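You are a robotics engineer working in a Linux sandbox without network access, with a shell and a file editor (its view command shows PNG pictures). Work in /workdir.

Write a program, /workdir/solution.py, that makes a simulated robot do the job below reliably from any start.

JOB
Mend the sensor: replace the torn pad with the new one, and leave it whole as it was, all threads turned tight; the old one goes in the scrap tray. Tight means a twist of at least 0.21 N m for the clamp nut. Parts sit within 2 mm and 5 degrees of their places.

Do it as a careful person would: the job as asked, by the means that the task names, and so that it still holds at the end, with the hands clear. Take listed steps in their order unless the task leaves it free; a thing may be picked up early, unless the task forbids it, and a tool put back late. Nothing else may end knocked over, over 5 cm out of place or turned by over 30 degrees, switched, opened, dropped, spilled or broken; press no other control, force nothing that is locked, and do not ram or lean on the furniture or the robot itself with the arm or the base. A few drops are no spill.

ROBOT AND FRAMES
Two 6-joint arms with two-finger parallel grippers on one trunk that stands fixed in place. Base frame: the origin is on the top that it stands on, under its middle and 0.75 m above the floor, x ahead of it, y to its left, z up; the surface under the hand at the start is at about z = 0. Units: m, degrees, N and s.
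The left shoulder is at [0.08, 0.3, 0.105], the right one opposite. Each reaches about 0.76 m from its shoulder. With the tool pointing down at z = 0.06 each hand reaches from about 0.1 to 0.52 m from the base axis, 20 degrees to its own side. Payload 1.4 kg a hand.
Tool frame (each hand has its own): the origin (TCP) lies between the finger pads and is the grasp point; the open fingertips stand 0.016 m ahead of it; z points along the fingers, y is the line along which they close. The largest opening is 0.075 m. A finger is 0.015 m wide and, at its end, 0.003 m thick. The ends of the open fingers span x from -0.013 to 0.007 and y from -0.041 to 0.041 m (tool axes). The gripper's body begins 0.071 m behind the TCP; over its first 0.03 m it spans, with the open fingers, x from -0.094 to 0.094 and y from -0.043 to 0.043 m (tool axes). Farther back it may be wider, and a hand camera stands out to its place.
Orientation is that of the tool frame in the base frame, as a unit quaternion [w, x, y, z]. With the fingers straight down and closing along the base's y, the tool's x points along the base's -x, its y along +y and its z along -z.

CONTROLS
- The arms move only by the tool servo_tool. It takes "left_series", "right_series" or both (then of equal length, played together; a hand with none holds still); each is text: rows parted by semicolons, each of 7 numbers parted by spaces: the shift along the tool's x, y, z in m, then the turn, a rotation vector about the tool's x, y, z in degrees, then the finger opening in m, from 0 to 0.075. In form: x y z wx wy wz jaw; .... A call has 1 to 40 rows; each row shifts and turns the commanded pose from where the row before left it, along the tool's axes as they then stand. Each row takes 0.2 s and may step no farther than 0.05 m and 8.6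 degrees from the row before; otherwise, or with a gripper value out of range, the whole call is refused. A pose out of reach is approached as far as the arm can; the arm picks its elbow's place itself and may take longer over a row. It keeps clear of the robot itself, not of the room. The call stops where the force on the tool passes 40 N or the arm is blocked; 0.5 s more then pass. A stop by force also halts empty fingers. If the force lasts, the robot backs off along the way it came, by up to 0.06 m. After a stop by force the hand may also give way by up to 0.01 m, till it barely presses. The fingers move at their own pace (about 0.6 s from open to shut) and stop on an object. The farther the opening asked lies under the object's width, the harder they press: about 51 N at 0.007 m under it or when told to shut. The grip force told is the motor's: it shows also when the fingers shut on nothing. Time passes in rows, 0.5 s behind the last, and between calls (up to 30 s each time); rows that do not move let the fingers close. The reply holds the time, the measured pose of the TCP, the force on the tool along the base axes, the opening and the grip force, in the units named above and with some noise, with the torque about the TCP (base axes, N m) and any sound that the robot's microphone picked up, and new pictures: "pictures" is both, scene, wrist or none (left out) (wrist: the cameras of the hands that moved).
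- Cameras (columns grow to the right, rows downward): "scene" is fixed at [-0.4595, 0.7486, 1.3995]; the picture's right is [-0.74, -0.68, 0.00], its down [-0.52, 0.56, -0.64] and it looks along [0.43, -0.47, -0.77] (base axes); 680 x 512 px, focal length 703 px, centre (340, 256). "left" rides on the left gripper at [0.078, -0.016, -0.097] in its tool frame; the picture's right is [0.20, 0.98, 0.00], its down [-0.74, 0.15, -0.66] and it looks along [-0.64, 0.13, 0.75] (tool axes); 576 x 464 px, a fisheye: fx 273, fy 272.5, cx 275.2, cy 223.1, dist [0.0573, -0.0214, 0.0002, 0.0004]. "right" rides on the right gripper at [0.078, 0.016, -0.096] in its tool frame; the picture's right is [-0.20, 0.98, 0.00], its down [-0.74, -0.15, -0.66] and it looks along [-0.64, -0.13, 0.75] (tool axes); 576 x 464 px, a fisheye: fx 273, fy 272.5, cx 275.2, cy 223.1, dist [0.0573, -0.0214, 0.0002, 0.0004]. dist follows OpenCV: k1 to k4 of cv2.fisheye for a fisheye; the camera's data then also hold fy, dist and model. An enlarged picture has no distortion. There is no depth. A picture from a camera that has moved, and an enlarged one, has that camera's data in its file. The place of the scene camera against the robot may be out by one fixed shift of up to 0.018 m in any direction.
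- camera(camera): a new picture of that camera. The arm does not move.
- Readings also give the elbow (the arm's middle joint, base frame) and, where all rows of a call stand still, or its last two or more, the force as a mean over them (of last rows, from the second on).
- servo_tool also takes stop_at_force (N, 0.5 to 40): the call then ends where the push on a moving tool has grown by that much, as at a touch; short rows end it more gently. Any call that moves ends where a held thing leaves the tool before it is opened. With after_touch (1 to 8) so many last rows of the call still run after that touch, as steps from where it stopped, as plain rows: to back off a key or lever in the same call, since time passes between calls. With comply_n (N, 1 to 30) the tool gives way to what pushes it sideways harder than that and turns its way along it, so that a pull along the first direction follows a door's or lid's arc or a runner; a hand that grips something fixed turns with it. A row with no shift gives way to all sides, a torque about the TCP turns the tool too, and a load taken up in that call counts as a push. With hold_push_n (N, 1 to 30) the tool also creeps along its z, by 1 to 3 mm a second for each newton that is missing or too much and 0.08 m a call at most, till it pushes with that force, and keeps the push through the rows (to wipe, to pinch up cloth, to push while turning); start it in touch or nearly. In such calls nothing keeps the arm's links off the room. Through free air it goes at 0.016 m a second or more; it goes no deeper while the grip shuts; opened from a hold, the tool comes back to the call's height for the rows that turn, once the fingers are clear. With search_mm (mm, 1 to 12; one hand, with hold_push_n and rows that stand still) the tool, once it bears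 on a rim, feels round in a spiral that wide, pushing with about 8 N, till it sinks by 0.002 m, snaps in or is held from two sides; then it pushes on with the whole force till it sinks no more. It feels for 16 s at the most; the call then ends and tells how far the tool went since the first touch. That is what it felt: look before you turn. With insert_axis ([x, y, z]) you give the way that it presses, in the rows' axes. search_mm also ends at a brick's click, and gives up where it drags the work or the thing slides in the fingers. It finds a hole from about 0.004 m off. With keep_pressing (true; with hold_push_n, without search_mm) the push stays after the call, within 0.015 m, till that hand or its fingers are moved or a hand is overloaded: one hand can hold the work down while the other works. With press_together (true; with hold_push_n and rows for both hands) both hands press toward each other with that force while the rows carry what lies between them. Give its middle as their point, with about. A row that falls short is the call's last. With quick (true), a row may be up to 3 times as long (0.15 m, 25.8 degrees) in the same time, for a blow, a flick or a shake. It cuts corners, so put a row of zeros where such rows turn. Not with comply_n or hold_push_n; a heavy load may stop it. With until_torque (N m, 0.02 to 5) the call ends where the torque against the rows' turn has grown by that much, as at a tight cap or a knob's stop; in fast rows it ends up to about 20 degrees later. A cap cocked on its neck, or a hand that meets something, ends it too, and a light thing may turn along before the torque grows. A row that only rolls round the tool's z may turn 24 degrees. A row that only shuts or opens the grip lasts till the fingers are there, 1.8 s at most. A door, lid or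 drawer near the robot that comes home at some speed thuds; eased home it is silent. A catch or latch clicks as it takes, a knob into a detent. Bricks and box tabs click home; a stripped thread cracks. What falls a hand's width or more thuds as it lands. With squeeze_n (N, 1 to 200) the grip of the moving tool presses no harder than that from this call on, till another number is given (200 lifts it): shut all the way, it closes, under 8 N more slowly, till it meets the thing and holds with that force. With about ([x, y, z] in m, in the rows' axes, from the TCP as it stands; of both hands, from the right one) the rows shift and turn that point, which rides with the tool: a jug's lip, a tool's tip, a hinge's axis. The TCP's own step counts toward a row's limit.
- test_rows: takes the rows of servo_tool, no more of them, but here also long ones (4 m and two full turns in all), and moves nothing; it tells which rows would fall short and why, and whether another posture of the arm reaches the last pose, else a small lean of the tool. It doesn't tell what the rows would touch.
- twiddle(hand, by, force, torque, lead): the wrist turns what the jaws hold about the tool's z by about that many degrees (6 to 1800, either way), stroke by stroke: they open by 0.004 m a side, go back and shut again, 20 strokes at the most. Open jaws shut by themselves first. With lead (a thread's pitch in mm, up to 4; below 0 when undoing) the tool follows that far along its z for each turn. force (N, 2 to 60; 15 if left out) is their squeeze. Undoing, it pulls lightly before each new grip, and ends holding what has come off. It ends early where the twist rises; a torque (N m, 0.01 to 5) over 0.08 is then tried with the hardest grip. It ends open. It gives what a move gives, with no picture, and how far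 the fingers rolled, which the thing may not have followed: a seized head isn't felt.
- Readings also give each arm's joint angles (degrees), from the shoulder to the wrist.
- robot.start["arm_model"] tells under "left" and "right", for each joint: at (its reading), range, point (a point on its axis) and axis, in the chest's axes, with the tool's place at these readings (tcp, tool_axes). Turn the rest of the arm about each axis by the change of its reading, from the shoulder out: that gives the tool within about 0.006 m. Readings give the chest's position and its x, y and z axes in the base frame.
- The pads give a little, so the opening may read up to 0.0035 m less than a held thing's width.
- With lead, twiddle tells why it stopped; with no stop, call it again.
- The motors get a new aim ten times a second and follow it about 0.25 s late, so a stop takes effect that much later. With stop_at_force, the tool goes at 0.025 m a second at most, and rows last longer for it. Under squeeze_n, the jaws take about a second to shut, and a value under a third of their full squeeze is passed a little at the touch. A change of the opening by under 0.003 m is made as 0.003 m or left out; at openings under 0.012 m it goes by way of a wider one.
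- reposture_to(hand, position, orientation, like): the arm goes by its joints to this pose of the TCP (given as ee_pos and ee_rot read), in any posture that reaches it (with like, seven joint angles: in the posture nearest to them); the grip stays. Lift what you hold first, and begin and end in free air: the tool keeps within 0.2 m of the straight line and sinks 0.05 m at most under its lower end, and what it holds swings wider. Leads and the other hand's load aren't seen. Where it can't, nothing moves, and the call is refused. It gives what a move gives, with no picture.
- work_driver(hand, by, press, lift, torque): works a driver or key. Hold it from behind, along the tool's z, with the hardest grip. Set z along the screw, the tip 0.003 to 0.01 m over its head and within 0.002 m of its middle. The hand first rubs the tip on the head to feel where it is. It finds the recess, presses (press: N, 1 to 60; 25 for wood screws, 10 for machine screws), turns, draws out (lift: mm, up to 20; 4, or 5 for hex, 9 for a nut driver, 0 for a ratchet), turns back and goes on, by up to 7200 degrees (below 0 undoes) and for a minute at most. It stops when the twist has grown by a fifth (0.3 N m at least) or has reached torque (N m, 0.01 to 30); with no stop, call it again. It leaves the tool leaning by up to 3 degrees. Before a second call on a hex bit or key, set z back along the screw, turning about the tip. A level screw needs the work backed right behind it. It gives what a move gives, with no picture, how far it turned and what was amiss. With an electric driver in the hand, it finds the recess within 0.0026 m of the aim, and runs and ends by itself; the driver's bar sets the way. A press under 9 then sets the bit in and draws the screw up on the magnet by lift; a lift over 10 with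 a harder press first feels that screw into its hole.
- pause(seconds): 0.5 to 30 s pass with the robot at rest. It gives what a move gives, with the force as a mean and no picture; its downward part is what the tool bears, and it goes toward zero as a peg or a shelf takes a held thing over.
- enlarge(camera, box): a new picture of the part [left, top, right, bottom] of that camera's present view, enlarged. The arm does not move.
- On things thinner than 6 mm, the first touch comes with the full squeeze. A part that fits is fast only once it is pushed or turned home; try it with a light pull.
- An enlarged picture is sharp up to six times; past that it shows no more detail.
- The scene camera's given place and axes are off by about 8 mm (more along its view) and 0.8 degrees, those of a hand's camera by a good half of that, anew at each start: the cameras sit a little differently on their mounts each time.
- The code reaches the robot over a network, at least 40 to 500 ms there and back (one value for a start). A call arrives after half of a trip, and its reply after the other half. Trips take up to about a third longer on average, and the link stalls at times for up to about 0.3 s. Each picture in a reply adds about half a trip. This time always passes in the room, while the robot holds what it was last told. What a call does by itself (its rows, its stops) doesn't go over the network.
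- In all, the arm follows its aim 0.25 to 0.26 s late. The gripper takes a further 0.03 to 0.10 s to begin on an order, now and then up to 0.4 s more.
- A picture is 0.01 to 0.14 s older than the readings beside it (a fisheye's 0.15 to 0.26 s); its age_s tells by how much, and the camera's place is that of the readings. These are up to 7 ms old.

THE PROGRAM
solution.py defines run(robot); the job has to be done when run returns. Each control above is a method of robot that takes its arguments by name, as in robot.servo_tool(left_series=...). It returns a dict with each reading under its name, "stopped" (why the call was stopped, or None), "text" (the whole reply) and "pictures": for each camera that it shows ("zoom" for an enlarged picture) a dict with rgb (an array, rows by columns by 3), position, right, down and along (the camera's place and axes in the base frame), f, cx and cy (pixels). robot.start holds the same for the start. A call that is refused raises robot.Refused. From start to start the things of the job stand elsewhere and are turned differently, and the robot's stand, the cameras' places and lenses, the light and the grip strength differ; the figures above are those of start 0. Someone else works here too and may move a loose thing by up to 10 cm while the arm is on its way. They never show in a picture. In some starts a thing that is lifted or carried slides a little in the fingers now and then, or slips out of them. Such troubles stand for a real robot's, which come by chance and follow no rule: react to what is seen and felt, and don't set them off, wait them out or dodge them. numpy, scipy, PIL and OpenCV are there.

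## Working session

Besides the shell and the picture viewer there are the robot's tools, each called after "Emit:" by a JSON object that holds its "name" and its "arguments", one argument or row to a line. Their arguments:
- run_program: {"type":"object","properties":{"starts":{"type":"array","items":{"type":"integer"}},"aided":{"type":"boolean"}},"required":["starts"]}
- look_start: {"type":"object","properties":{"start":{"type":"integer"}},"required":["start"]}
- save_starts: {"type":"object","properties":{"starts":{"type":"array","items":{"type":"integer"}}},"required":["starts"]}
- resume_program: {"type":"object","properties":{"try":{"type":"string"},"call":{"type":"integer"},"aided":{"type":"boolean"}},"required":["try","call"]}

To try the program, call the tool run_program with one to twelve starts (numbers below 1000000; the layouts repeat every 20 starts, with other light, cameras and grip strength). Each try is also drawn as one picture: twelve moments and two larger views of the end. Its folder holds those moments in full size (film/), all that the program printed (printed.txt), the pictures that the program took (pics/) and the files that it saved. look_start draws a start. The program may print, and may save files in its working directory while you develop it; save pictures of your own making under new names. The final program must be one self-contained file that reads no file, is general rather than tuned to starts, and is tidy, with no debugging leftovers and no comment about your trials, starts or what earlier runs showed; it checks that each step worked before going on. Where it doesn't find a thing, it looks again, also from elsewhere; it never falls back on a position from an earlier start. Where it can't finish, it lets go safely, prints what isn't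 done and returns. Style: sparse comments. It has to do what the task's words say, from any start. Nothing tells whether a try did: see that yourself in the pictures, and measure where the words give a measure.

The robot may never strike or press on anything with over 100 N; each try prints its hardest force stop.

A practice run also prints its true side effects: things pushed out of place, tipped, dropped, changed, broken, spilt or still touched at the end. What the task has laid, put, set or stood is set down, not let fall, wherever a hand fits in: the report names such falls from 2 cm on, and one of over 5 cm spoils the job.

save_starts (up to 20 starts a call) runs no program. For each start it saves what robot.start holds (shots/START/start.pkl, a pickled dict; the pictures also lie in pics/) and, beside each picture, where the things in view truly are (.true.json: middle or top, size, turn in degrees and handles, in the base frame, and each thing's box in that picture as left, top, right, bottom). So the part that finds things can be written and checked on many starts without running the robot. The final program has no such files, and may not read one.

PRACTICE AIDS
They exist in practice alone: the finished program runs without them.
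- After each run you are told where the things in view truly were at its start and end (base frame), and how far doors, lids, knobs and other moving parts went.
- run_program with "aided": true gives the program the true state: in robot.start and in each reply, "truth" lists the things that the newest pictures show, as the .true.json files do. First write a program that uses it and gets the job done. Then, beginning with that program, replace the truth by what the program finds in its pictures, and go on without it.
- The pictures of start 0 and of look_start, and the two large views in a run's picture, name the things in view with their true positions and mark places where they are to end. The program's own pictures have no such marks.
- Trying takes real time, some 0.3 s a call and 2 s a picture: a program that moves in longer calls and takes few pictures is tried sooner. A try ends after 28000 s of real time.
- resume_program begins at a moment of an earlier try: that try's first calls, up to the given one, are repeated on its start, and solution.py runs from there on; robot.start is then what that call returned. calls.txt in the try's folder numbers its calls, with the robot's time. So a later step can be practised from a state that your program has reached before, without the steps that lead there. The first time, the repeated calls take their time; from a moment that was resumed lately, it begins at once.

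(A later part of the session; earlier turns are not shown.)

Emit:
{"name": "run_program", "arguments": {
  "starts": [0,2,3,5,7,9,13,14,15,16,17,19],
  "aided": true
}}

```text
start 0: the program ran to its end; ended at 1160 s after 720 calls; force stops 0; side effects: none; picture: runs/018_start0/film.png
truly, at the start (base frame, m): touch sensor middle [0.192, 0.065, 0.032], turned -124.0 degrees; pad middle [0.277, 0.241, 0.013], turned 3.0 degrees; clamp frame middle [0.192, 0.065, 0.052], turned -124.0 degrees; clamp nut middle [0.218, 0.103, 0.063], turned -124.0 degrees; clamp nut middle [0.166, 0.027, 0.063], turned -124.0 degrees; torn pad middle [0.192, 0.065, 0.052], turned -124.0 degrees; scrap top [0.271, -0.248, 0.004], turned -104.0 degrees; kitting board middle [0.279, 0.354, 0.004], turned -121.0 degrees; scrap tray middle [0.271, -0.248, 0.013], turned -104.0 degrees; small white box middle [0.481, 0.451, 0.034], turned -90.0 degrees; violet test lamp middle [0.436, -0.486, 0.042], turned 142.0 degrees; test lamp switch middle [0.417, -0.511, 0.03], turned to 7.0 degrees (shut -7.0, open 7.0); leaflet middle [0.502, -0.047, 0.133], turned -88.0 degrees; tracker power switch middle [0.445, -0.65, 0.051], turned to -7.0 degrees (shut -7.0, open 7.0); blue marker box middle [0.665, -0.57, 0.034], turned -102.0 degrees; log key middle [0.445, -0.7, 0.048], slid to -0.0 (shut 0.0, open 0.005)
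truly, at the end (base frame, m): touch sensor middle [0.192, 0.065, 0.032], turned -124.0 degrees; pad middle [0.193, 0.065, 0.052], turned -124.0 degrees; clamp frame middle [0.193, 0.065, 0.051], turned -124.0 degrees; clamp nut middle [0.218, 0.103, 0.063], turned 97.0 degrees; clamp nut middle [0.167, 0.027, 0.063], turned -76.0 degrees; torn pad middle [0.273, -0.248, 0.013], turned 178.0 degrees; scrap top [0.271, -0.248, 0.004], turned -104.0 degrees; kitting board middle [0.279, 0.355, 0.004], turned -121.0 degrees; grey lead middle [0.076, -0.594, 0.011]; scrap tray middle [0.271, -0.248, 0.013], turned -104.0 degrees; test lamp switch middle [0.417, -0.511, 0.03], turned to 7.0 degrees (shut -7.0, open 7.0); small white box middle [0.481, 0.451, 0.034], turned -90.0 degrees; violet test lamp middle [0.436, -0.486, 0.042], turned 142.0 degrees; grey plug middle [-0.022, -0.57, 0.015], turned -90.0 degrees; yellow lead middle [0.075, -0.688, 0.011]; grey plug middle [-0.022, -0.618, 0.015], turned -90.0 degrees
truly, parts that move: test lamp switch turns from -7 (shut) to 7 (open) degrees: 7 at the start, 7 to 7 on the way, 7 at the end; tracker power switch turns from -7 (shut) to 7 (open) degrees: -7 at the start, -7 to -7 on the way, -7 at the end; log key slides from 0 (shut) to 5 (open) mm: -0 at the start, -0 to -0 on the way, -0 at the end; table scale tare button slides from 0 (shut) to 2 (open) mm: -0 at the start, -0 to -0 on the way, -0 at the end

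start 2: the program ran to its end; ended at 1365 s after 751 calls; force stops 0; side effects: none; picture: runs/018_start2/film.png
truly, at the start (base frame, m): touch sensor middle [0.31, -0.006, 0.032], turned -131.0 degrees; pad middle [0.294, 0.416, 0.016], turned -173.0 degrees; clamp frame middle [0.31, -0.006, 0.052], turned -131.0 degrees; clamp nut middle [0.34, 0.028, 0.063], turned -131.0 degrees; clamp nut middle [0.28, -0.041, 0.063], turned -131.0 degrees; torn pad middle [0.31, -0.006, 0.052], turned -131.0 degrees; scrap top [0.317, -0.221, 0.004], turned -73.0 degrees; kitting board middle [0.328, 0.343, 0.004], turned -88.0 degrees; scrap tray middle [0.317, -0.221, 0.013], turned -73.0 degrees; violet test lamp middle [0.436, -0.436, 0.042], turned 142.0 degrees; test lamp switch middle [0.417, -0.461, 0.03], turned to 7.0 degrees (shut -7.0, open 7.0); leaflet middle [0.525, 0.1, 0.133], turned -90.0 degrees; small white box middle [0.481, 0.501, 0.034], turned -90.0 degrees; tracker power switch middle [0.445, -0.6, 0.051], turned to -7.0 degrees (shut -7.0, open 7.0); blue marker box middle [0.665, -0.52, 0.034], turned -102.0 degrees; log key middle [0.445, -0.65, 0.048], slid to -0.0 (shut 0.0, open 0.005)
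truly, at the end (base frame, m): touch sensor middle [0.311, -0.006, 0.032], turned -131.0 degrees; pad middle [0.311, -0.006, 0.052], turned -131.0 degrees; clamp frame middle [0.311, -0.006, 0.051], turned 48.0 degrees; clamp nut middle [0.341, 0.028, 0.063], turned 75.0 degrees; clamp nut middle [0.28, -0.041, 0.063], turned 103.0 degrees; torn pad middle [0.318, -0.222, 0.013], turned 146.0 degrees; scrap top [0.317, -0.222, 0.004], turned -73.0 degrees; kitting board middle [0.328, 0.342, 0.004], turned -88.0 degrees; grey lead middle [0.076, -0.544, 0.011]; test lamp switch middle [0.417, -0.461, 0.03], turned to 7.0 degrees (shut -7.0, open 7.0); grey plug middle [-0.022, -0.52, 0.015], turned -90.0 degrees; small white box middle [0.481, 0.501, 0.034], turned -90.0 degrees; yellow lead middle [0.075, -0.638, 0.011]; violet test lamp middle [0.436, -0.436, 0.042], turned 142.0 degrees; scrap tray middle [0.317, -0.222, 0.013], turned -73.0 degrees; grey plug middle [-0.022, -0.568, 0.015], turned -90.0 degrees
truly, parts that move: test lamp switch turns from -7 (shut) to 7 (open) degrees: 7 at the start, 7 to 7 on the way, 7 at the end; tracker power switch turns from -7 (shut) to 7 (open) degrees: -7 at the start, -7 to -7 on the way, -7 at the end; log key slides from 0 (shut) to 5 (open) mm: -0 at the start, -0 to -0 on the way, -0 at the end; table scale tare button slides from 0 (shut) to 2 (open) mm: -0 at the start, -0 to -0 on the way, -0 at the end; mailer box lid turns from 0 (shut) to 125 (open) degrees: -0 at the start, -0 to -0 on the way, -0 at the end

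start 3: the program ran to its end; ended at 1395 s after 695 calls; force stops 0; side effects: none; picture: runs/018_start3/film.png
truly, at the start (base frame, m): touch sensor middle [0.319, 0.085, 0.032], turned -88.0 degrees; pad middle [0.311, 0.324, 0.017], turned -92.0 degrees; clamp frame middle [0.319, 0.085, 0.052], turned -88.0 degrees; clamp nut middle [0.318, 0.131, 0.063], turned -88.0 degrees; clamp nut middle [0.321, 0.039, 0.063], turned -88.0 degrees; torn pad middle [0.319, 0.085, 0.052], turned -88.0 degrees; scrap top [0.326, -0.178, 0.004], turned -121.0 degrees; kitting board middle [0.356, 0.302, 0.004], turned -78.0 degrees; scrap tray middle [0.326, -0.178, 0.013], turned -121.0 degrees; small white box middle [0.531, 0.451, 0.034], turned -90.0 degrees; violet test lamp middle [0.486, -0.486, 0.042], turned 142.0 degrees; test lamp switch middle [0.467, -0.511, 0.03], turned to 7.0 degrees (shut -7.0, open 7.0); leaflet middle [0.558, 0.095, 0.133], turned -90.0 degrees; tracker power switch middle [0.495, -0.65, 0.051], turned to -7.0 degrees (shut -7.0, open 7.0); log key middle [0.495, -0.7, 0.048], slid to -0.0 (shut 0.0, open 0.005)
truly, at the end (base frame, m): touch sensor middle [0.32, 0.084, 0.032], turned -88.0 degrees; pad middle [0.32, 0.085, 0.052], turned 92.0 degrees; clamp frame middle [0.32, 0.085, 0.052], turned -88.0 degrees; clamp nut middle [0.151, 0.034, 0.008], turned -140.0 degrees; clamp nut middle [0.321, 0.038, 0.063], turned -125.0 degrees; torn pad middle [0.33, -0.179, 0.013], turned -145.0 degrees; scrap top [0.326, -0.178, 0.004], turned -121.0 degrees; test lamp switch middle [0.467, -0.511, 0.03], turned to 7.0 degrees (shut -7.0, open 7.0); kitting board middle [0.356, 0.302, 0.004], turned -78.0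 degrees; grey lead middle [0.126, -0.594, 0.011]; violet test lamp middle [0.486, -0.486, 0.042], turned 142.0 degrees; scrap tray middle [0.326, -0.178, 0.013], turned -121.0 degrees; grey plug middle [0.028, -0.57, 0.015], turned -90.0 degrees; table scale tare button middle [0.244, 0.72, 0.019], slid to -0.0 (shut 0.0, open 0.002); yellow lead middle [0.125, -0.688, 0.011]; grey plug middle [0.028, -0.618, 0.015], turned -90.0 degrees
truly, parts that move: test lamp switch turns from -7 (shut) to 7 (open) degrees: 7 at the start, 7 to 7 on the way, 7 at the end; tracker power switch turns from -7 (shut) to 7 (open) degrees: -7 at the start, -7 to -7 on the way, -7 at the end; log key slides from 0 (shut) to 5 (open) mm: -0 at the start, -0 to -0 on the way, -0 at the end; calibration key slides from 0 (shut) to 5 (open) mm: -0 at the start, -0 to -0 on the way, -0 at the end; table scale tare button slides from 0 (shut) to 2 (open) mm: -0 at the start, -0 to -0 on the way, -0 at the end; mailer box lid turns from 0 (shut) to 125 (open) degrees: -0 at the start, -0 to -0 on the way, -0 at the end; record key slides from 0 (shut) to 5 (open) mm: -0 at the start, -0 to -0 on the way, -0 at the end

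start 5: the program ran to its end; ended at 1285 s after 708 calls; force stops 0; side effects: none; picture: runs/018_start5/film.png
truly, at the start (base frame, m): touch sensor middle [0.277, 0.047, 0.032], turned -54.0 degrees; pad middle [0.241, 0.278, 0.017], turned 43.0 degrees; clamp frame middle [0.277, 0.047, 0.052], turned -54.0 degrees; clamp nut middle [0.25, 0.085, 0.063], turned -54.0 degrees; clamp nut middle [0.303, 0.01, 0.063], turned -54.0 degrees; torn pad middle [0.277, 0.047, 0.052], turned -54.0 degrees; scrap top [0.296, -0.301, 0.004], turned -106.0 degrees; scrap tray middle [0.296, -0.301, 0.013], turned -106.0 degrees; small white box middle [0.481, 0.401, 0.034], turned -90.0 degrees; kitting board middle [0.267, 0.303, 0.004], turned -104.0 degrees; violet test lamp middle [0.436, -0.536, 0.042], turned 142.0 degrees; test lamp switch middle [0.417, -0.561, 0.03], turned to 7.0 degrees (shut -7.0, open 7.0); leaflet middle [0.509, -0.011, 0.133], turned -88.0 degrees; mailer box lid middle [0.74, -0.097, 0.075], turned to -0.0 degrees (shut 0.0, open 125.0); tracker power switch middle [0.445, -0.7, 0.051], turned to -7.0 degrees (shut -7.0, open 7.0); blue marker box middle [0.665, -0.62, 0.034], turned -102.0 degrees
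truly, at the end (base frame, m): touch sensor middle [0.277, 0.048, 0.032], turned -54.0 degrees; pad middle [0.277, 0.048, 0.052], turned -54.0 degrees; clamp frame middle [0.277, 0.048, 0.051], turned -55.0 degrees; clamp nut middle [0.25, 0.085, 0.063], turned 52.0 degrees; clamp nut middle [0.303, 0.01, 0.063], turned -71.0 degrees; torn pad middle [0.295, -0.301, 0.013], turned -122.0 degrees; scrap top [0.296, -0.301, 0.004], turned -106.0 degrees; kitting board middle [0.267, 0.302, 0.004], turned -104.0 degrees; scrap tray middle [0.296, -0.301, 0.013], turned -106.0 degrees; small white box middle [0.481, 0.401, 0.034], turned -90.0 degrees; grey lead middle [0.076, -0.644, 0.011]; table scale tare button middle [0.194, 0.67, 0.019], slid to -0.0 (shut 0.0, open 0.002); test lamp switch middle [0.417, -0.561, 0.03], turned to 7.0 degrees (shut -7.0, open 7.0); violet test lamp middle [0.436, -0.536, 0.042], turned 142.0 degrees; grey plug middle [-0.022, -0.62, 0.015], turned -90.0 degrees; table scale middle [0.28, 0.725, 0.009], turned -90.0 degrees
truly, parts that move: test lamp switch turns from -7 (shut) to 7 (open) degrees: 7 at the start, 7 to 7 on the way, 7 at the end; mailer box lid turns from 0 (shut) to 125 (open) degrees: -0 at the start, -0 to -0 on the way, -0 at the end; tracker power switch turns from -7 (shut) to 7 (open) degrees: -7 at the start, -7 to -7 on the way, -7 at the end; table scale tare button slides from 0 (shut) to 2 (open) mm: -0 at the start, -0 to -0 on the way, -0 at the end

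start 7: the program ran to its end; ended at 1141 s after 665 calls; force stops 0; side effects: none; picture: runs/018_start7/film.png
truly, at the start (base frame, m): touch sensor middle [0.311, 0.038, 0.032], turned -128.0 degrees; pad middle [0.301, 0.362, 0.014], turned 77.0 degrees; clamp frame middle [0.311, 0.038, 0.052], turned -128.0 degrees; clamp nut middle [0.339, 0.074, 0.063], turned -128.0 degrees; clamp nut middle [0.282, 0.002, 0.063], turned -128.0 degrees; torn pad middle [0.311, 0.038, 0.052], turned -128.0 degrees; scrap top [0.311, -0.312, 0.004], turned -99.0 degrees; small white box middle [0.481, 0.351, 0.034], turned -90.0 degrees; scrap tray middle [0.311, -0.312, 0.013], turned -99.0 degrees; kitting board middle [0.293, 0.27, 0.004], turned -108.0 degrees; leaflet middle [0.525, -0.05, 0.133], turned -90.0 degrees; violet test lamp middle [0.436, -0.586, 0.042], turned 142.0 degrees; test lamp switch middle [0.417, -0.611, 0.03], turned to 7.0 degrees (shut -7.0, open 7.0); mailer box lid middle [0.74, -0.147, 0.075], turned to -0.0 degrees (shut 0.0, open 125.0); table scale middle [0.28, 0.675, 0.009], turned -90.0 degrees; large mailer box middle [0.772, -0.148, 0.041], turned -91.0 degrees
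truly, at the end (base frame, m): touch sensor middle [0.311, 0.038, 0.032], turned -128.0 degrees; pad middle [0.312, 0.038, 0.052], turned -128.0 degrees; clamp frame middle [0.312, 0.037, 0.051], turned 52.0 degrees; clamp nut middle [0.34, 0.074, 0.063], turned 19.0 degrees; clamp nut middle [0.283, 0.001, 0.063], turned 12.0 degrees; torn pad middle [0.311, -0.314, 0.013], turned 180.0 degrees; scrap top [0.311, -0.312, 0.004], turned -99.0 degrees; scrap tray middle [0.311, -0.312, 0.013], turned -99.0 degrees; kitting board middle [0.293, 0.27, 0.004], turned -108.0 degrees; table scale middle [0.28, 0.675, 0.009], turned -90.0 degrees; test lamp switch middle [0.417, -0.611, 0.03], turned to 7.0 degrees (shut -7.0, open 7.0); violet test lamp middle [0.436, -0.586, 0.042], turned 142.0 degrees; small white box middle [0.481, 0.351, 0.034], turned -90.0 degrees; grey lead middle [0.076, -0.694, 0.011]; grey plug middle [-0.022, -0.67, 0.015], turned -90.0 degrees; grey plug middle [-0.022, -0.718, 0.015], turned -90.0 degrees
truly, parts that move: test lamp switch turns from -7 (shut) to 7 (open) degrees: 7 at the start, 7 to 7 on the way, 7 at the end; mailer box lid turns from 0 (shut) to 125 (open) degrees: -0 at the start, -0 to -0 on the way, -0 at the end; tracker power switch turns from -7 (shut) to 7 (open) degrees: -7 at the start, -7 to -7 on the way, -7 at the end; table scale tare button slides from 0 (shut) to 2 (open) mm: -0 at the start, -0 to -0 on the way, -0 at the end; log key slides from 0 (shut) to 5 (open) mm: -0 at the start, -0 to -0 on the way, -0 at the end

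start 9: the program ran to its end; ended at 1312 s after 695 calls; force stops 0; side effects: none; picture: runs/018_start9/film.png
truly, at the start (base frame, m): touch sensor middle [0.215, -0.018, 0.032], turned -131.0 degrees; pad middle [0.273, 0.138, 0.009], turned 25.0 degrees; clamp frame middle [0.215, -0.018, 0.052], turned -131.0 degrees; clamp nut middle [0.245, 0.016, 0.063], turned -131.0 degrees; clamp nut middle [0.185, -0.053, 0.063], turned -131.0 degrees; torn pad middle [0.215, -0.018, 0.052], turned -131.0 degrees; scrap top [0.258, -0.347, 0.004], turned -95.0 degrees; small white box middle [0.481, 0.351, 0.034], turned -90.0 degrees; kitting board middle [0.295, 0.286, 0.004], turned -111.0 degrees; leaflet middle [0.504, -0.055, 0.133], turned -93.0 degrees; scrap tray middle [0.258, -0.347, 0.013], turned -95.0 degrees; mailer box lid middle [0.74, -0.147, 0.075], turned to -0.0 degrees (shut 0.0, open 125.0); violet test lamp middle [0.436, -0.586, 0.042], turned 142.0 degrees; large mailer box middle [0.772, -0.148, 0.041], turned -91.0 degrees; test lamp switch middle [0.417, -0.611, 0.03], turned to 7.0 degrees (shut -7.0, open 7.0); table scale middle [0.28, 0.675, 0.009], turned -90.0 degrees
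truly, at the end (base frame, m): touch sensor middle [0.215, -0.018, 0.032], turned -131.0 degrees; pad middle [0.216, -0.018, 0.052], turned -131.0 degrees; clamp frame middle [0.216, -0.019, 0.051], turned -131.0 degrees; clamp nut middle [0.245, 0.016, 0.063], turned 110.0 degrees; clamp nut middle [0.185, -0.053, 0.063], turned -163.0 degrees; torn pad middle [0.257, -0.351, 0.013], turned 151.0 degrees; scrap top [0.258, -0.347, 0.004], turned -95.0 degrees; scrap tray middle [0.258, -0.347, 0.013], turned -95.0 degrees; kitting board middle [0.295, 0.286, 0.004], turned -111.0 degrees; table scale tare button middle [0.194, 0.62, 0.019], slid to -0.0 (shut 0.0, open 0.002); table scale middle [0.28, 0.675, 0.009], turned -90.0 degrees; test lamp switch middle [0.417, -0.611, 0.03], turned to 7.0 degrees (shut -7.0, open 7.0); violet test lamp middle [0.436, -0.586, 0.042], turned 142.0 degrees; small white box middle [0.481, 0.351, 0.034], turned -90.0 degrees; grey lead middle [0.076, -0.694, 0.011]; grey plug middle [-0.022, -0.67, 0.015], turned -90.0 degrees
truly, parts that move: mailer box lid turns from 0 (shut) to 125 (open) degrees: -0 at the start, -0 to -0 on the way, -0 at the end; test lamp switch turns from -7 (shut) to 7 (open) degrees: 7 at the start, 7 to 7 on the way, 7 at the end; tracker power switch turns from -7 (shut) to 7 (open) degrees: -7 at the start, -7 to -7 on the way, -7 at the end; table scale tare button slides from 0 (shut) to 2 (open) mm: -0 at the start, -0 to -0 on the way, -0 at the end

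start 13: the program ran to its end; ended at 1473 s after 1010 calls; force stops 0; side effects: none; picture: runs/018_start13/film.png
truly, at the start (base frame, m): touch sensor middle [0.378, -0.008, 0.032], turned -102.0 degrees; pad middle [0.299, 0.254, 0.017], turned -100.0 degrees; clamp frame middle [0.378, -0.008, 0.052], turned -102.0 degrees; clamp nut middle [0.387, 0.037, 0.063], turned -102.0 degrees; clamp nut middle [0.368, -0.053, 0.063], turned -102.0 degrees; torn pad middle [0.378, -0.008, 0.052], turned -102.0 degrees; scrap top [0.406, -0.413, 0.004], turned -102.0 degrees; small white box middle [0.531, 0.301, 0.034], turned -90.0 degrees; scrap tray middle [0.406, -0.413, 0.013], turned -102.0 degrees; kitting board middle [0.306, 0.2, 0.004], turned -108.0 degrees; leaflet middle [0.575, -0.1, 0.133], turned -90.0 degrees; table scale tare button middle [0.244, 0.57, 0.019], slid to -0.0 (shut 0.0, open 0.002); table scale middle [0.33, 0.625, 0.009], turned -90.0 degrees; violet test lamp middle [0.486, -0.636, 0.042], turned 142.0 degrees; test lamp switch middle [0.467, -0.661, 0.03], turned to 7.0 degrees (shut -7.0, open 7.0); mailer box lid middle [0.79, -0.197, 0.075], turned to -0.0 degrees (shut 0.0, open 125.0)
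truly, at the end (base frame, m): touch sensor middle [0.377, -0.008, 0.032], turned -101.0 degrees; pad middle [0.377, -0.008, 0.052], turned 78.0 degrees; clamp frame middle [0.377, -0.009, 0.051], turned -102.0 degrees; clamp nut middle [0.387, 0.037, 0.063], turned -53.0 degrees; clamp nut middle [0.368, -0.053, 0.063], turned -115.0 degrees; torn pad middle [0.404, -0.408, 0.013], turned 88.0 degrees; scrap top [0.406, -0.413, 0.004], turned -102.0 degrees; table scale tare button middle [0.244, 0.57, 0.019], slid to -0.0 (shut 0.0, open 0.002); scrap tray middle [0.406, -0.413, 0.013], turned -102.0 degrees; table scale middle [0.33, 0.625, 0.009], turned -90.0 degrees; kitting board middle [0.306, 0.2, 0.004], turned -108.0 degrees; grey lead middle [0.126, -0.744, 0.011]; small white box middle [0.531, 0.301, 0.034], turned -90.0 degrees; test lamp switch middle [0.467, -0.661, 0.03], turned to 7.0 degrees (shut -7.0, open 7.0); grey plug middle [0.028, -0.72, 0.015], turned -90.0 degrees; violet test lamp middle [0.486, -0.636, 0.042], turned 142.0 degrees
truly, parts that move: table scale tare button slides from 0 (shut) to 2 (open) mm: -0 at the start, -0 to -0 on the way, -0 at the end; test lamp switch turns from -7 (shut) to 7 (open) degrees: 7 at the start, 7 to 7 on the way, 7 at the end; mailer box lid turns from 0 (shut) to 125 (open) degrees: -0 at the start, -0 to -0 on the way, -0 at the end; tracker power switch turns from -7 (shut) to 7 (open) degrees: -7 at the start, -7 to -7 on the way, -7 at the end

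start 14: the program ran to its end; ended at 1152 s after 724 calls; force stops 0; side effects: none; picture: runs/018_start14/film.png
truly, at the start (base frame, m): touch sensor middle [0.319, -0.003, 0.032], turned -28.0 degrees; pad middle [0.407, 0.337, 0.017], turned -95.0 degrees; clamp frame middle [0.319, -0.003, 0.052], turned -28.0 degrees; clamp nut middle [0.278, 0.018, 0.063], turned -28.0 degrees; clamp nut middle [0.359, -0.025, 0.063], turned -28.0 degrees; torn pad middle [0.319, -0.003, 0.052], turned -28.0 degrees; scrap top [0.364, -0.256, 0.004], turned -57.0 degrees; scrap tray middle [0.364, -0.256, 0.013], turned -57.0 degrees; kitting board middle [0.363, 0.348, 0.004], turned -80.0 degrees; small white box middle [0.531, 0.451, 0.034], turned -90.0 degrees; violet test lamp middle [0.486, -0.486, 0.042], turned 142.0 degrees; test lamp switch middle [0.467, -0.511, 0.03], turned to 7.0 degrees (shut -7.0, open 7.0); leaflet middle [0.561, 0.067, 0.133], turned -90.0 degrees; tracker power switch middle [0.495, -0.65, 0.051], turned to -7.0 degrees (shut -7.0, open 7.0); grey lead middle [0.126, -0.594, 0.011]; log key middle [0.495, -0.7, 0.048], slid to -0.0 (shut 0.0, open 0.005)
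truly, at the end (base frame, m): touch sensor middle [0.319, -0.003, 0.032], turned -28.0 degrees; pad middle [0.319, -0.004, 0.052], turned 152.0 degrees; clamp frame middle [0.319, -0.004, 0.051], turned -27.0 degrees; clamp nut middle [0.278, 0.018, 0.063], turned 169.0 degrees; clamp nut middle [0.36, -0.025, 0.063], turned -35.0 degrees; torn pad middle [0.363, -0.257, 0.013], turned -86.0 degrees; scrap top [0.364, -0.256, 0.004], turned -57.0 degrees; grey lead middle [0.126, -0.594, 0.011]; kitting board middle [0.363, 0.348, 0.004], turned -80.0 degrees; test lamp switch middle [0.467, -0.511, 0.03], turned to 7.0 degrees (shut -7.0, open 7.0); scrap tray middle [0.364, -0.256, 0.013], turned -57.0 degrees; violet test lamp middle [0.486, -0.486, 0.042], turned 142.0 degrees; grey plug middle [0.028, -0.57, 0.015], turned -90.0 degrees; yellow lead middle [0.125, -0.688, 0.011]; grey plug middle [0.028, -0.618, 0.015], turned -90.0 degrees; table scale tare button middle [0.244, 0.72, 0.019], slid to -0.0 (shut 0.0, open 0.002)
truly, parts that move: test lamp switch turns from -7 (shut) to 7 (open) degrees: 7 at the start, 7 to 7 on the way, 7 at the end; tracker power switch turns from -7 (shut) to 7 (open) degrees: -7 at the start, -7 to -7 on the way, -7 at the end; log key slides from 0 (shut) to 5 (open) mm: -0 at the start, -0 to -0 on the way, -0 at the end; table scale tare button slides from 0 (shut) to 2 (open) mm: -0 at the start, -0 to -0 on the way, -0 at the end; mailer box lid turns from 0 (shut) to 125 (open) degrees: -0 at the start, -0 to -0 on the way, -0 at the end

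start 15: the program ran to its end; ended at 1014 s after 622 calls; force stops 0; side effects: none; picture: runs/018_start15/film.png
truly, at the start (base frame, m): touch sensor middle [0.235, 0.011, 0.032], turned -65.0 degrees; pad middle [0.287, 0.405, 0.016], turned -14.0 degrees; clamp frame middle [0.235, 0.012, 0.052], turned -65.0 degrees; clamp nut middle [0.216, 0.053, 0.063], turned -65.0 degrees; clamp nut middle [0.254, -0.03, 0.063], turned -65.0 degrees; torn pad middle [0.235, 0.011, 0.052], turned -65.0 degrees; scrap top [0.325, -0.217, 0.004], turned -103.0 degrees; scrap tray middle [0.325, -0.217, 0.013], turned -103.0 degrees; kitting board middle [0.254, 0.312, 0.004], turned -68.0 degrees; leaflet middle [0.494, 0.122, 0.133], turned -92.0 degrees; small white box middle [0.481, 0.451, 0.034], turned -90.0 degrees; violet test lamp middle [0.436, -0.486, 0.042], turned 142.0 degrees; test lamp switch middle [0.417, -0.511, 0.03], turned to 7.0 degrees (shut -7.0, open 7.0); tracker power switch middle [0.445, -0.65, 0.051], turned to -7.0 degrees (shut -7.0, open 7.0); blue marker box middle [0.665, -0.57, 0.034], turned -102.0 degrees; log key middle [0.445, -0.7, 0.048], slid to -0.0 (shut 0.0, open 0.005)
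truly, at the end (base frame, m): touch sensor middle [0.238, 0.011, 0.032], turned -63.0 degrees; pad middle [0.238, 0.011, 0.052], turned -63.0 degrees; clamp frame middle [0.238, 0.011, 0.052], turned -63.0 degrees; clamp nut middle [0.261, 0.068, 0.023], turned -86.0 degrees; clamp nut middle [0.259, -0.03, 0.063], turned 117.0 degrees; torn pad middle [0.325, -0.218, 0.013], turned -121.0 degrees; scrap top [0.325, -0.217, 0.004], turned -103.0 degrees; kitting board middle [0.254, 0.312, 0.004], turned -68.0 degrees; test lamp switch middle [0.417, -0.511, 0.03], turned to 7.0 degrees (shut -7.0, open 7.0); violet test lamp middle [0.436, -0.486, 0.042], turned 142.0 degrees; grey lead middle [0.076, -0.594, 0.011]; scrap tray middle [0.325, -0.217, 0.013], turned -103.0 degrees; small white box middle [0.481, 0.451, 0.034], turned -90.0 degrees; grey plug middle [-0.022, -0.57, 0.015], turned -90.0 degrees; table scale tare button middle [0.194, 0.72, 0.019], slid to -0.0 (shut 0.0, open 0.002); tracker power switch middle [0.445, -0.65, 0.051], turned to -7.0 degrees (shut -7.0, open 7.0)
truly, parts that move: test lamp switch turns from -7 (shut) to 7 (open) degrees: 7 at the start, 7 to 7 on the way, 7 at the end; tracker power switch turns from -7 (shut) to 7 (open) degrees: -7 at the start, -7 to -7 on the way, -7 at the end; log key slides from 0 (shut) to 5 (open) mm: -0 at the start, -0 to -0 on the way, -0 at the end; table scale tare button slides from 0 (shut) to 2 (open) mm: -0 at the start, -0 to -0 on the way, -0 at the end; mailer box lid turns from 0 (shut) to 125 (open) degrees: -0 at the start, -0 to -0 on the way, -0 at the end

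start 16: the program ran to its end; ended at 1155 s after 665 calls; force stops 0; side effects: none; picture: runs/018_start16/film.png
truly, at the start (base frame, m): touch sensor middle [0.332, -0.086, 0.032], turned -73.0 degrees; pad middle [0.293, 0.226, 0.017], turned 126.0 degrees; clamp frame middle [0.332, -0.086, 0.052], turned -73.0 degrees; clamp nut middle [0.318, -0.042, 0.063], turned -73.0 degrees; clamp nut middle [0.345, -0.13, 0.063], turned -73.0 degrees; torn pad middle [0.332, -0.086, 0.052], turned -73.0 degrees; scrap top [0.374, -0.302, 0.004], turned -71.0 degrees; scrap tray middle [0.374, -0.302, 0.013], turned -71.0 degrees; small white box middle [0.531, 0.351, 0.034], turned -90.0 degrees; kitting board middle [0.333, 0.195, 0.004], turned -108.0 degrees; leaflet middle [0.533, 0.011, 0.133], turned -90.0 degrees; violet test lamp middle [0.486, -0.586, 0.042], turned 142.0 degrees; test lamp switch middle [0.467, -0.611, 0.03], turned to 7.0 degrees (shut -7.0, open 7.0); table scale tare button middle [0.244, 0.62, 0.019], slid to -0.0 (shut 0.0, open 0.002); table scale middle [0.33, 0.675, 0.009], turned -90.0 degrees; mailer box lid middle [0.79, -0.147, 0.075], turned to -0.0 degrees (shut 0.0, open 125.0)
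truly, at the end (base frame, m): touch sensor middle [0.332, -0.086, 0.032], turned -73.0 degrees; pad middle [0.333, -0.086, 0.052], turned 107.0 degrees; clamp frame middle [0.332, -0.086, 0.051], turned -73.0 degrees; clamp nut middle [0.318, -0.042, 0.063], turned -55.0 degrees; clamp nut middle [0.346, -0.129, 0.063], turned -106.0 degrees; torn pad middle [0.375, -0.306, 0.013], turned 92.0 degrees; scrap top [0.374, -0.302, 0.004], turned -71.0 degrees; table scale tare button middle [0.244, 0.62, 0.019], slid to -0.0 (shut 0.0, open 0.002); scrap tray middle [0.374, -0.302, 0.013], turned -71.0 degrees; table scale middle [0.33, 0.675, 0.009], turned -90.0 degrees; kitting board middle [0.332, 0.195, 0.004], turned -108.0 degrees; test lamp switch middle [0.467, -0.611, 0.03], turned to 7.0 degrees (shut -7.0, open 7.0); grey lead middle [0.126, -0.694, 0.011]; violet test lamp middle [0.486, -0.586, 0.042], turned 142.0 degrees; grey plug middle [0.028, -0.67, 0.015], turned -90.0 degrees; small white box middle [0.531, 0.351, 0.034], turned -90.0 degrees
truly, parts that move: test lamp switch turns from -7 (shut) to 7 (open) degrees: 7 at the start, 7 to 7 on the way, 7 at the end; table scale tare button slides from 0 (shut) to 2 (open) mm: -0 at the start, -0 to -0 on the way, -0 at the end; mailer box lid turns from 0 (shut) to 125 (open) degrees: -0 at the start, -0 to -0 on the way, -0 at the end; tracker power switch turns from -7 (shut) to 7 (open) degrees: -7 at the start, -7 to -7 on the way, -7 at the end

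start 17: the program ran to its end; ended at 1207 s after 690 calls; force stops 0; side effects: none; picture: runs/018_start17/film.png
truly, at the start (base frame, m): touch sensor middle [0.263, 0.025, 0.032], turned -45.0 degrees; pad middle [0.261, 0.273, 0.017], turned 37.0 degrees; clamp frame middle [0.263, 0.025, 0.052], turned -45.0 degrees; clamp nut middle [0.23, 0.057, 0.063], turned -45.0 degrees; clamp nut middle [0.296, -0.007, 0.063], turned -45.0 degrees; torn pad middle [0.263, 0.025, 0.052], turned -45.0 degrees; scrap top [0.356, -0.33, 0.004], turned -72.0 degrees; scrap tray middle [0.356, -0.33, 0.013], turned -72.0 degrees; small white box middle [0.481, 0.401, 0.034], turned -90.0 degrees; kitting board middle [0.266, 0.331, 0.004], turned -106.0 degrees; violet test lamp middle [0.436, -0.536, 0.042], turned 142.0 degrees; test lamp switch middle [0.417, -0.561, 0.03], turned to 7.0 degrees (shut -7.0, open 7.0); leaflet middle [0.492, 0.023, 0.133], turned -93.0 degrees; mailer box lid middle [0.74, -0.097, 0.075], turned to -0.0 degrees (shut 0.0, open 125.0); tracker power switch middle [0.445, -0.7, 0.051], turned to -7.0 degrees (shut -7.0, open 7.0); blue marker box middle [0.665, -0.62, 0.034], turned -102.0 degrees
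truly, at the end (base frame, m): touch sensor middle [0.263, 0.025, 0.032], turned -45.0 degrees; pad middle [0.263, 0.025, 0.052], turned -45.0 degrees; clamp frame middle [0.264, 0.025, 0.051], turned -45.0 degrees; clamp nut middle [0.23, 0.057, 0.063], turned -139.0 degrees; clamp nut middle [0.296, -0.007, 0.063], turned -147.0 degrees; torn pad middle [0.356, -0.334, 0.013], turned -88.0 degrees; scrap top [0.356, -0.33, 0.004], turned -72.0 degrees; kitting board middle [0.266, 0.33, 0.004], turned -106.0 degrees; scrap tray middle [0.356, -0.33, 0.013], turned -72.0 degrees; test lamp switch middle [0.417, -0.561, 0.03], turned to 7.0 degrees (shut -7.0, open 7.0); violet test lamp middle [0.436, -0.536, 0.042], turned 142.0 degrees; table scale tare button middle [0.194, 0.67, 0.019], slid to -0.0 (shut 0.0, open 0.002); small white box middle [0.481, 0.401, 0.034], turned -90.0 degrees; grey lead middle [0.076, -0.644, 0.011]; table scale middle [0.28, 0.725, 0.009], turned -90.0 degrees; tracker power switch middle [0.445, -0.7, 0.051], turned to -7.0 degrees (shut -7.0, open 7.0)
truly, parts that move: test lamp switch turns from -7 (shut) to 7 (open) degrees: 7 at the start, 7 to 7 on the way, 7 at the end; mailer box lid turns from 0 (shut) to 125 (open) degrees: -0 at the start, -0 to -0 on the way, -0 at the end; tracker power switch turns from -7 (shut) to 7 (open) degrees: -7 at the start, -7 to -7 on the way, -7 at the end; table scale tare button slides from 0 (shut) to 2 (open) mm: -0 at the start, -0 to -0 on the way, -0 at the end

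start 19: the program ran to its end; ended at 1450 s after 748 calls; force stops 0; side effects: none; picture: runs/018_start19/film.png
truly, at the start (base frame, m): touch sensor middle [0.237, 0.004, 0.032], turned -124.0 degrees; pad middle [0.309, 0.238, 0.017], turned 47.0 degrees; clamp frame middle [0.237, 0.004, 0.052], turned -124.0 degrees; clamp nut middle [0.263, 0.042, 0.063], turned -124.0 degrees; clamp nut middle [0.212, -0.035, 0.063], turned -124.0 degrees; torn pad middle [0.237, 0.004, 0.052], turned -124.0 degrees; scrap top [0.448, -0.297, 0.004], turned -89.0 degrees; scrap tray middle [0.448, -0.297, 0.013], turned -89.0 degrees; kitting board middle [0.292, 0.283, 0.004], turned -93.0 degrees; small white box middle [0.531, 0.351, 0.034], turned -90.0 degrees; violet test lamp middle [0.486, -0.586, 0.042], turned 142.0 degrees; leaflet middle [0.551, 0.014, 0.133], turned -89.0 degrees; test lamp switch middle [0.467, -0.611, 0.03], turned to 7.0 degrees (shut -7.0, open 7.0); table scale tare button middle [0.244, 0.62, 0.019], slid to -0.0 (shut 0.0, open 0.002); table scale middle [0.33, 0.675, 0.009], turned -90.0 degrees; mailer box lid middle [0.79, -0.147, 0.075], turned to -0.0 degrees (shut 0.0, open 125.0)
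truly, at the end (base frame, m): touch sensor middle [0.238, 0.003, 0.032], turned -123.0 degrees; pad middle [0.239, 0.003, 0.052], turned -123.0 degrees; clamp frame middle [0.239, 0.003, 0.051], turned -123.0 degrees; clamp nut middle [0.263, 0.041, 0.063], turned -161.0 degrees; clamp nut middle [0.213, -0.036, 0.063], turned 148.0 degrees; torn pad middle [0.447, -0.297, 0.013], turned -91.0 degrees; scrap top [0.448, -0.297, 0.004], turned -89.0 degrees; kitting board middle [0.292, 0.283, 0.004], turned -93.0 degrees; table scale tare button middle [0.244, 0.62, 0.019], slid to -0.0 (shut 0.0, open 0.002); grey lead middle [0.126, -0.694, 0.011]; scrap tray middle [0.448, -0.297, 0.013], turned -89.0 degrees; table scale middle [0.33, 0.675, 0.009], turned -90.0 degrees; grey plug middle [0.028, -0.67, 0.015], turned -90.0 degrees; test lamp switch middle [0.467, -0.611, 0.03], turned to 7.0 degrees (shut -7.0, open 7.0); violet test lamp middle [0.486, -0.586, 0.042], turned 142.0 degrees; small white box middle [0.531, 0.351, 0.034], turned -90.0 degrees
truly, parts that move: test lamp switch turns from -7 (shut) to 7 (open) degrees: 7 at the start, 7 to 7 on the way, 7 at the end; table scale tare button slides from 0 (shut) to 2 (open) mm: -0 at the start, -0 to -0 on the way, -0 at the end; mailer box lid turns from 0 (shut) to 125 (open) degrees: -0 at the start, -0 to -0 on the way, -0 at the end; tracker power switch turns from -7 (shut) to 7 (open) degrees: -7 at the start, -7 to -7 on the way, -7 at the end
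```

```bash
cd /workdir; for s in 0 2 3 5 7 9 13 14 15 16 17 19; do echo "== $s: close_in $(grep -c close_in runs/018_start$s/out.txt) wiggle $(grep -c wiggle runs/018_start$s/out.txt) $(grep ^real runs/018_start$s/out.txt)"; awk '{ if ($1+0>0) n=$1; else if ($1!="0" && $1!="real") print n": "$0}' runs/018_start$s/out.txt | cut -c1-200; done
```

```text
== 0: close_in 10 wiggle 0 real 1583 s
717: The sensor is mended.
== 2: close_in 13 wiggle 0 real 1690 s
370: Looking again: the clamp frame slipped out of the fingers
388: Looking again: the clamp frame slipped out of the fingers
415: Looking again: the clamp frame slipped out of the fingers
748: The sensor is mended.
== 3: close_in 12 wiggle 0 real 1702 s
358: Looking again: the left arm was stopped: stopped in row 19 (left hand): the held thing left the tool; the commanded pose is now the measured one
384: Looking again: the clamp frame is not where it was
596: Looking again: the clamp nut slipped out of the fingers
609: Looking again: the clamp nut slipped out of the fingers
692: Gave up: the clamp nut is nowhere to be seen. Not done: tighten the clamp nut, check the work.
== 5: close_in 12 wiggle 1 real 1691 s
705: The sensor is mended.
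== 7: close_in 10 wiggle 0 real 1552 s
662: The sensor is mended.
== 9: close_in 14 wiggle 0 real 1621 s
692: The sensor is mended.
== 13: close_in 19 wiggle 2 real 1860 s
1007: The sensor is mended.
== 14: close_in 13 wiggle 2 real 1528 s
435: Looking again: the clamp nut slipped out of the fingers
721: The sensor is mended.
== 15: close_in 10 wiggle 0 real 1398 s
217: Looking again: the clamp nut slipped out of the fingers
234: Looking again: the clamp nut is not where it was
276: Looking again: the clamp frame slipped out of the fingers
602: Looking again: the clamp nut is not where it was
619: Gave up: the clamp nut is out of reach. Not done: tighten the clamp nut, check the work.
== 16: close_in 11 wiggle 0 real 1488 s
662: The sensor is mended.
== 17: close_in 12 wiggle 0 real 1558 s
415: Looking again: the clamp nut is not where it was
687: The sensor is mended.
== 19: close_in 15 wiggle 6 real 1757 s
462: Looking again: the clamp nut does not go in
624: Looking again: the clamp nut does not go in
745: The sensor is mended.
```

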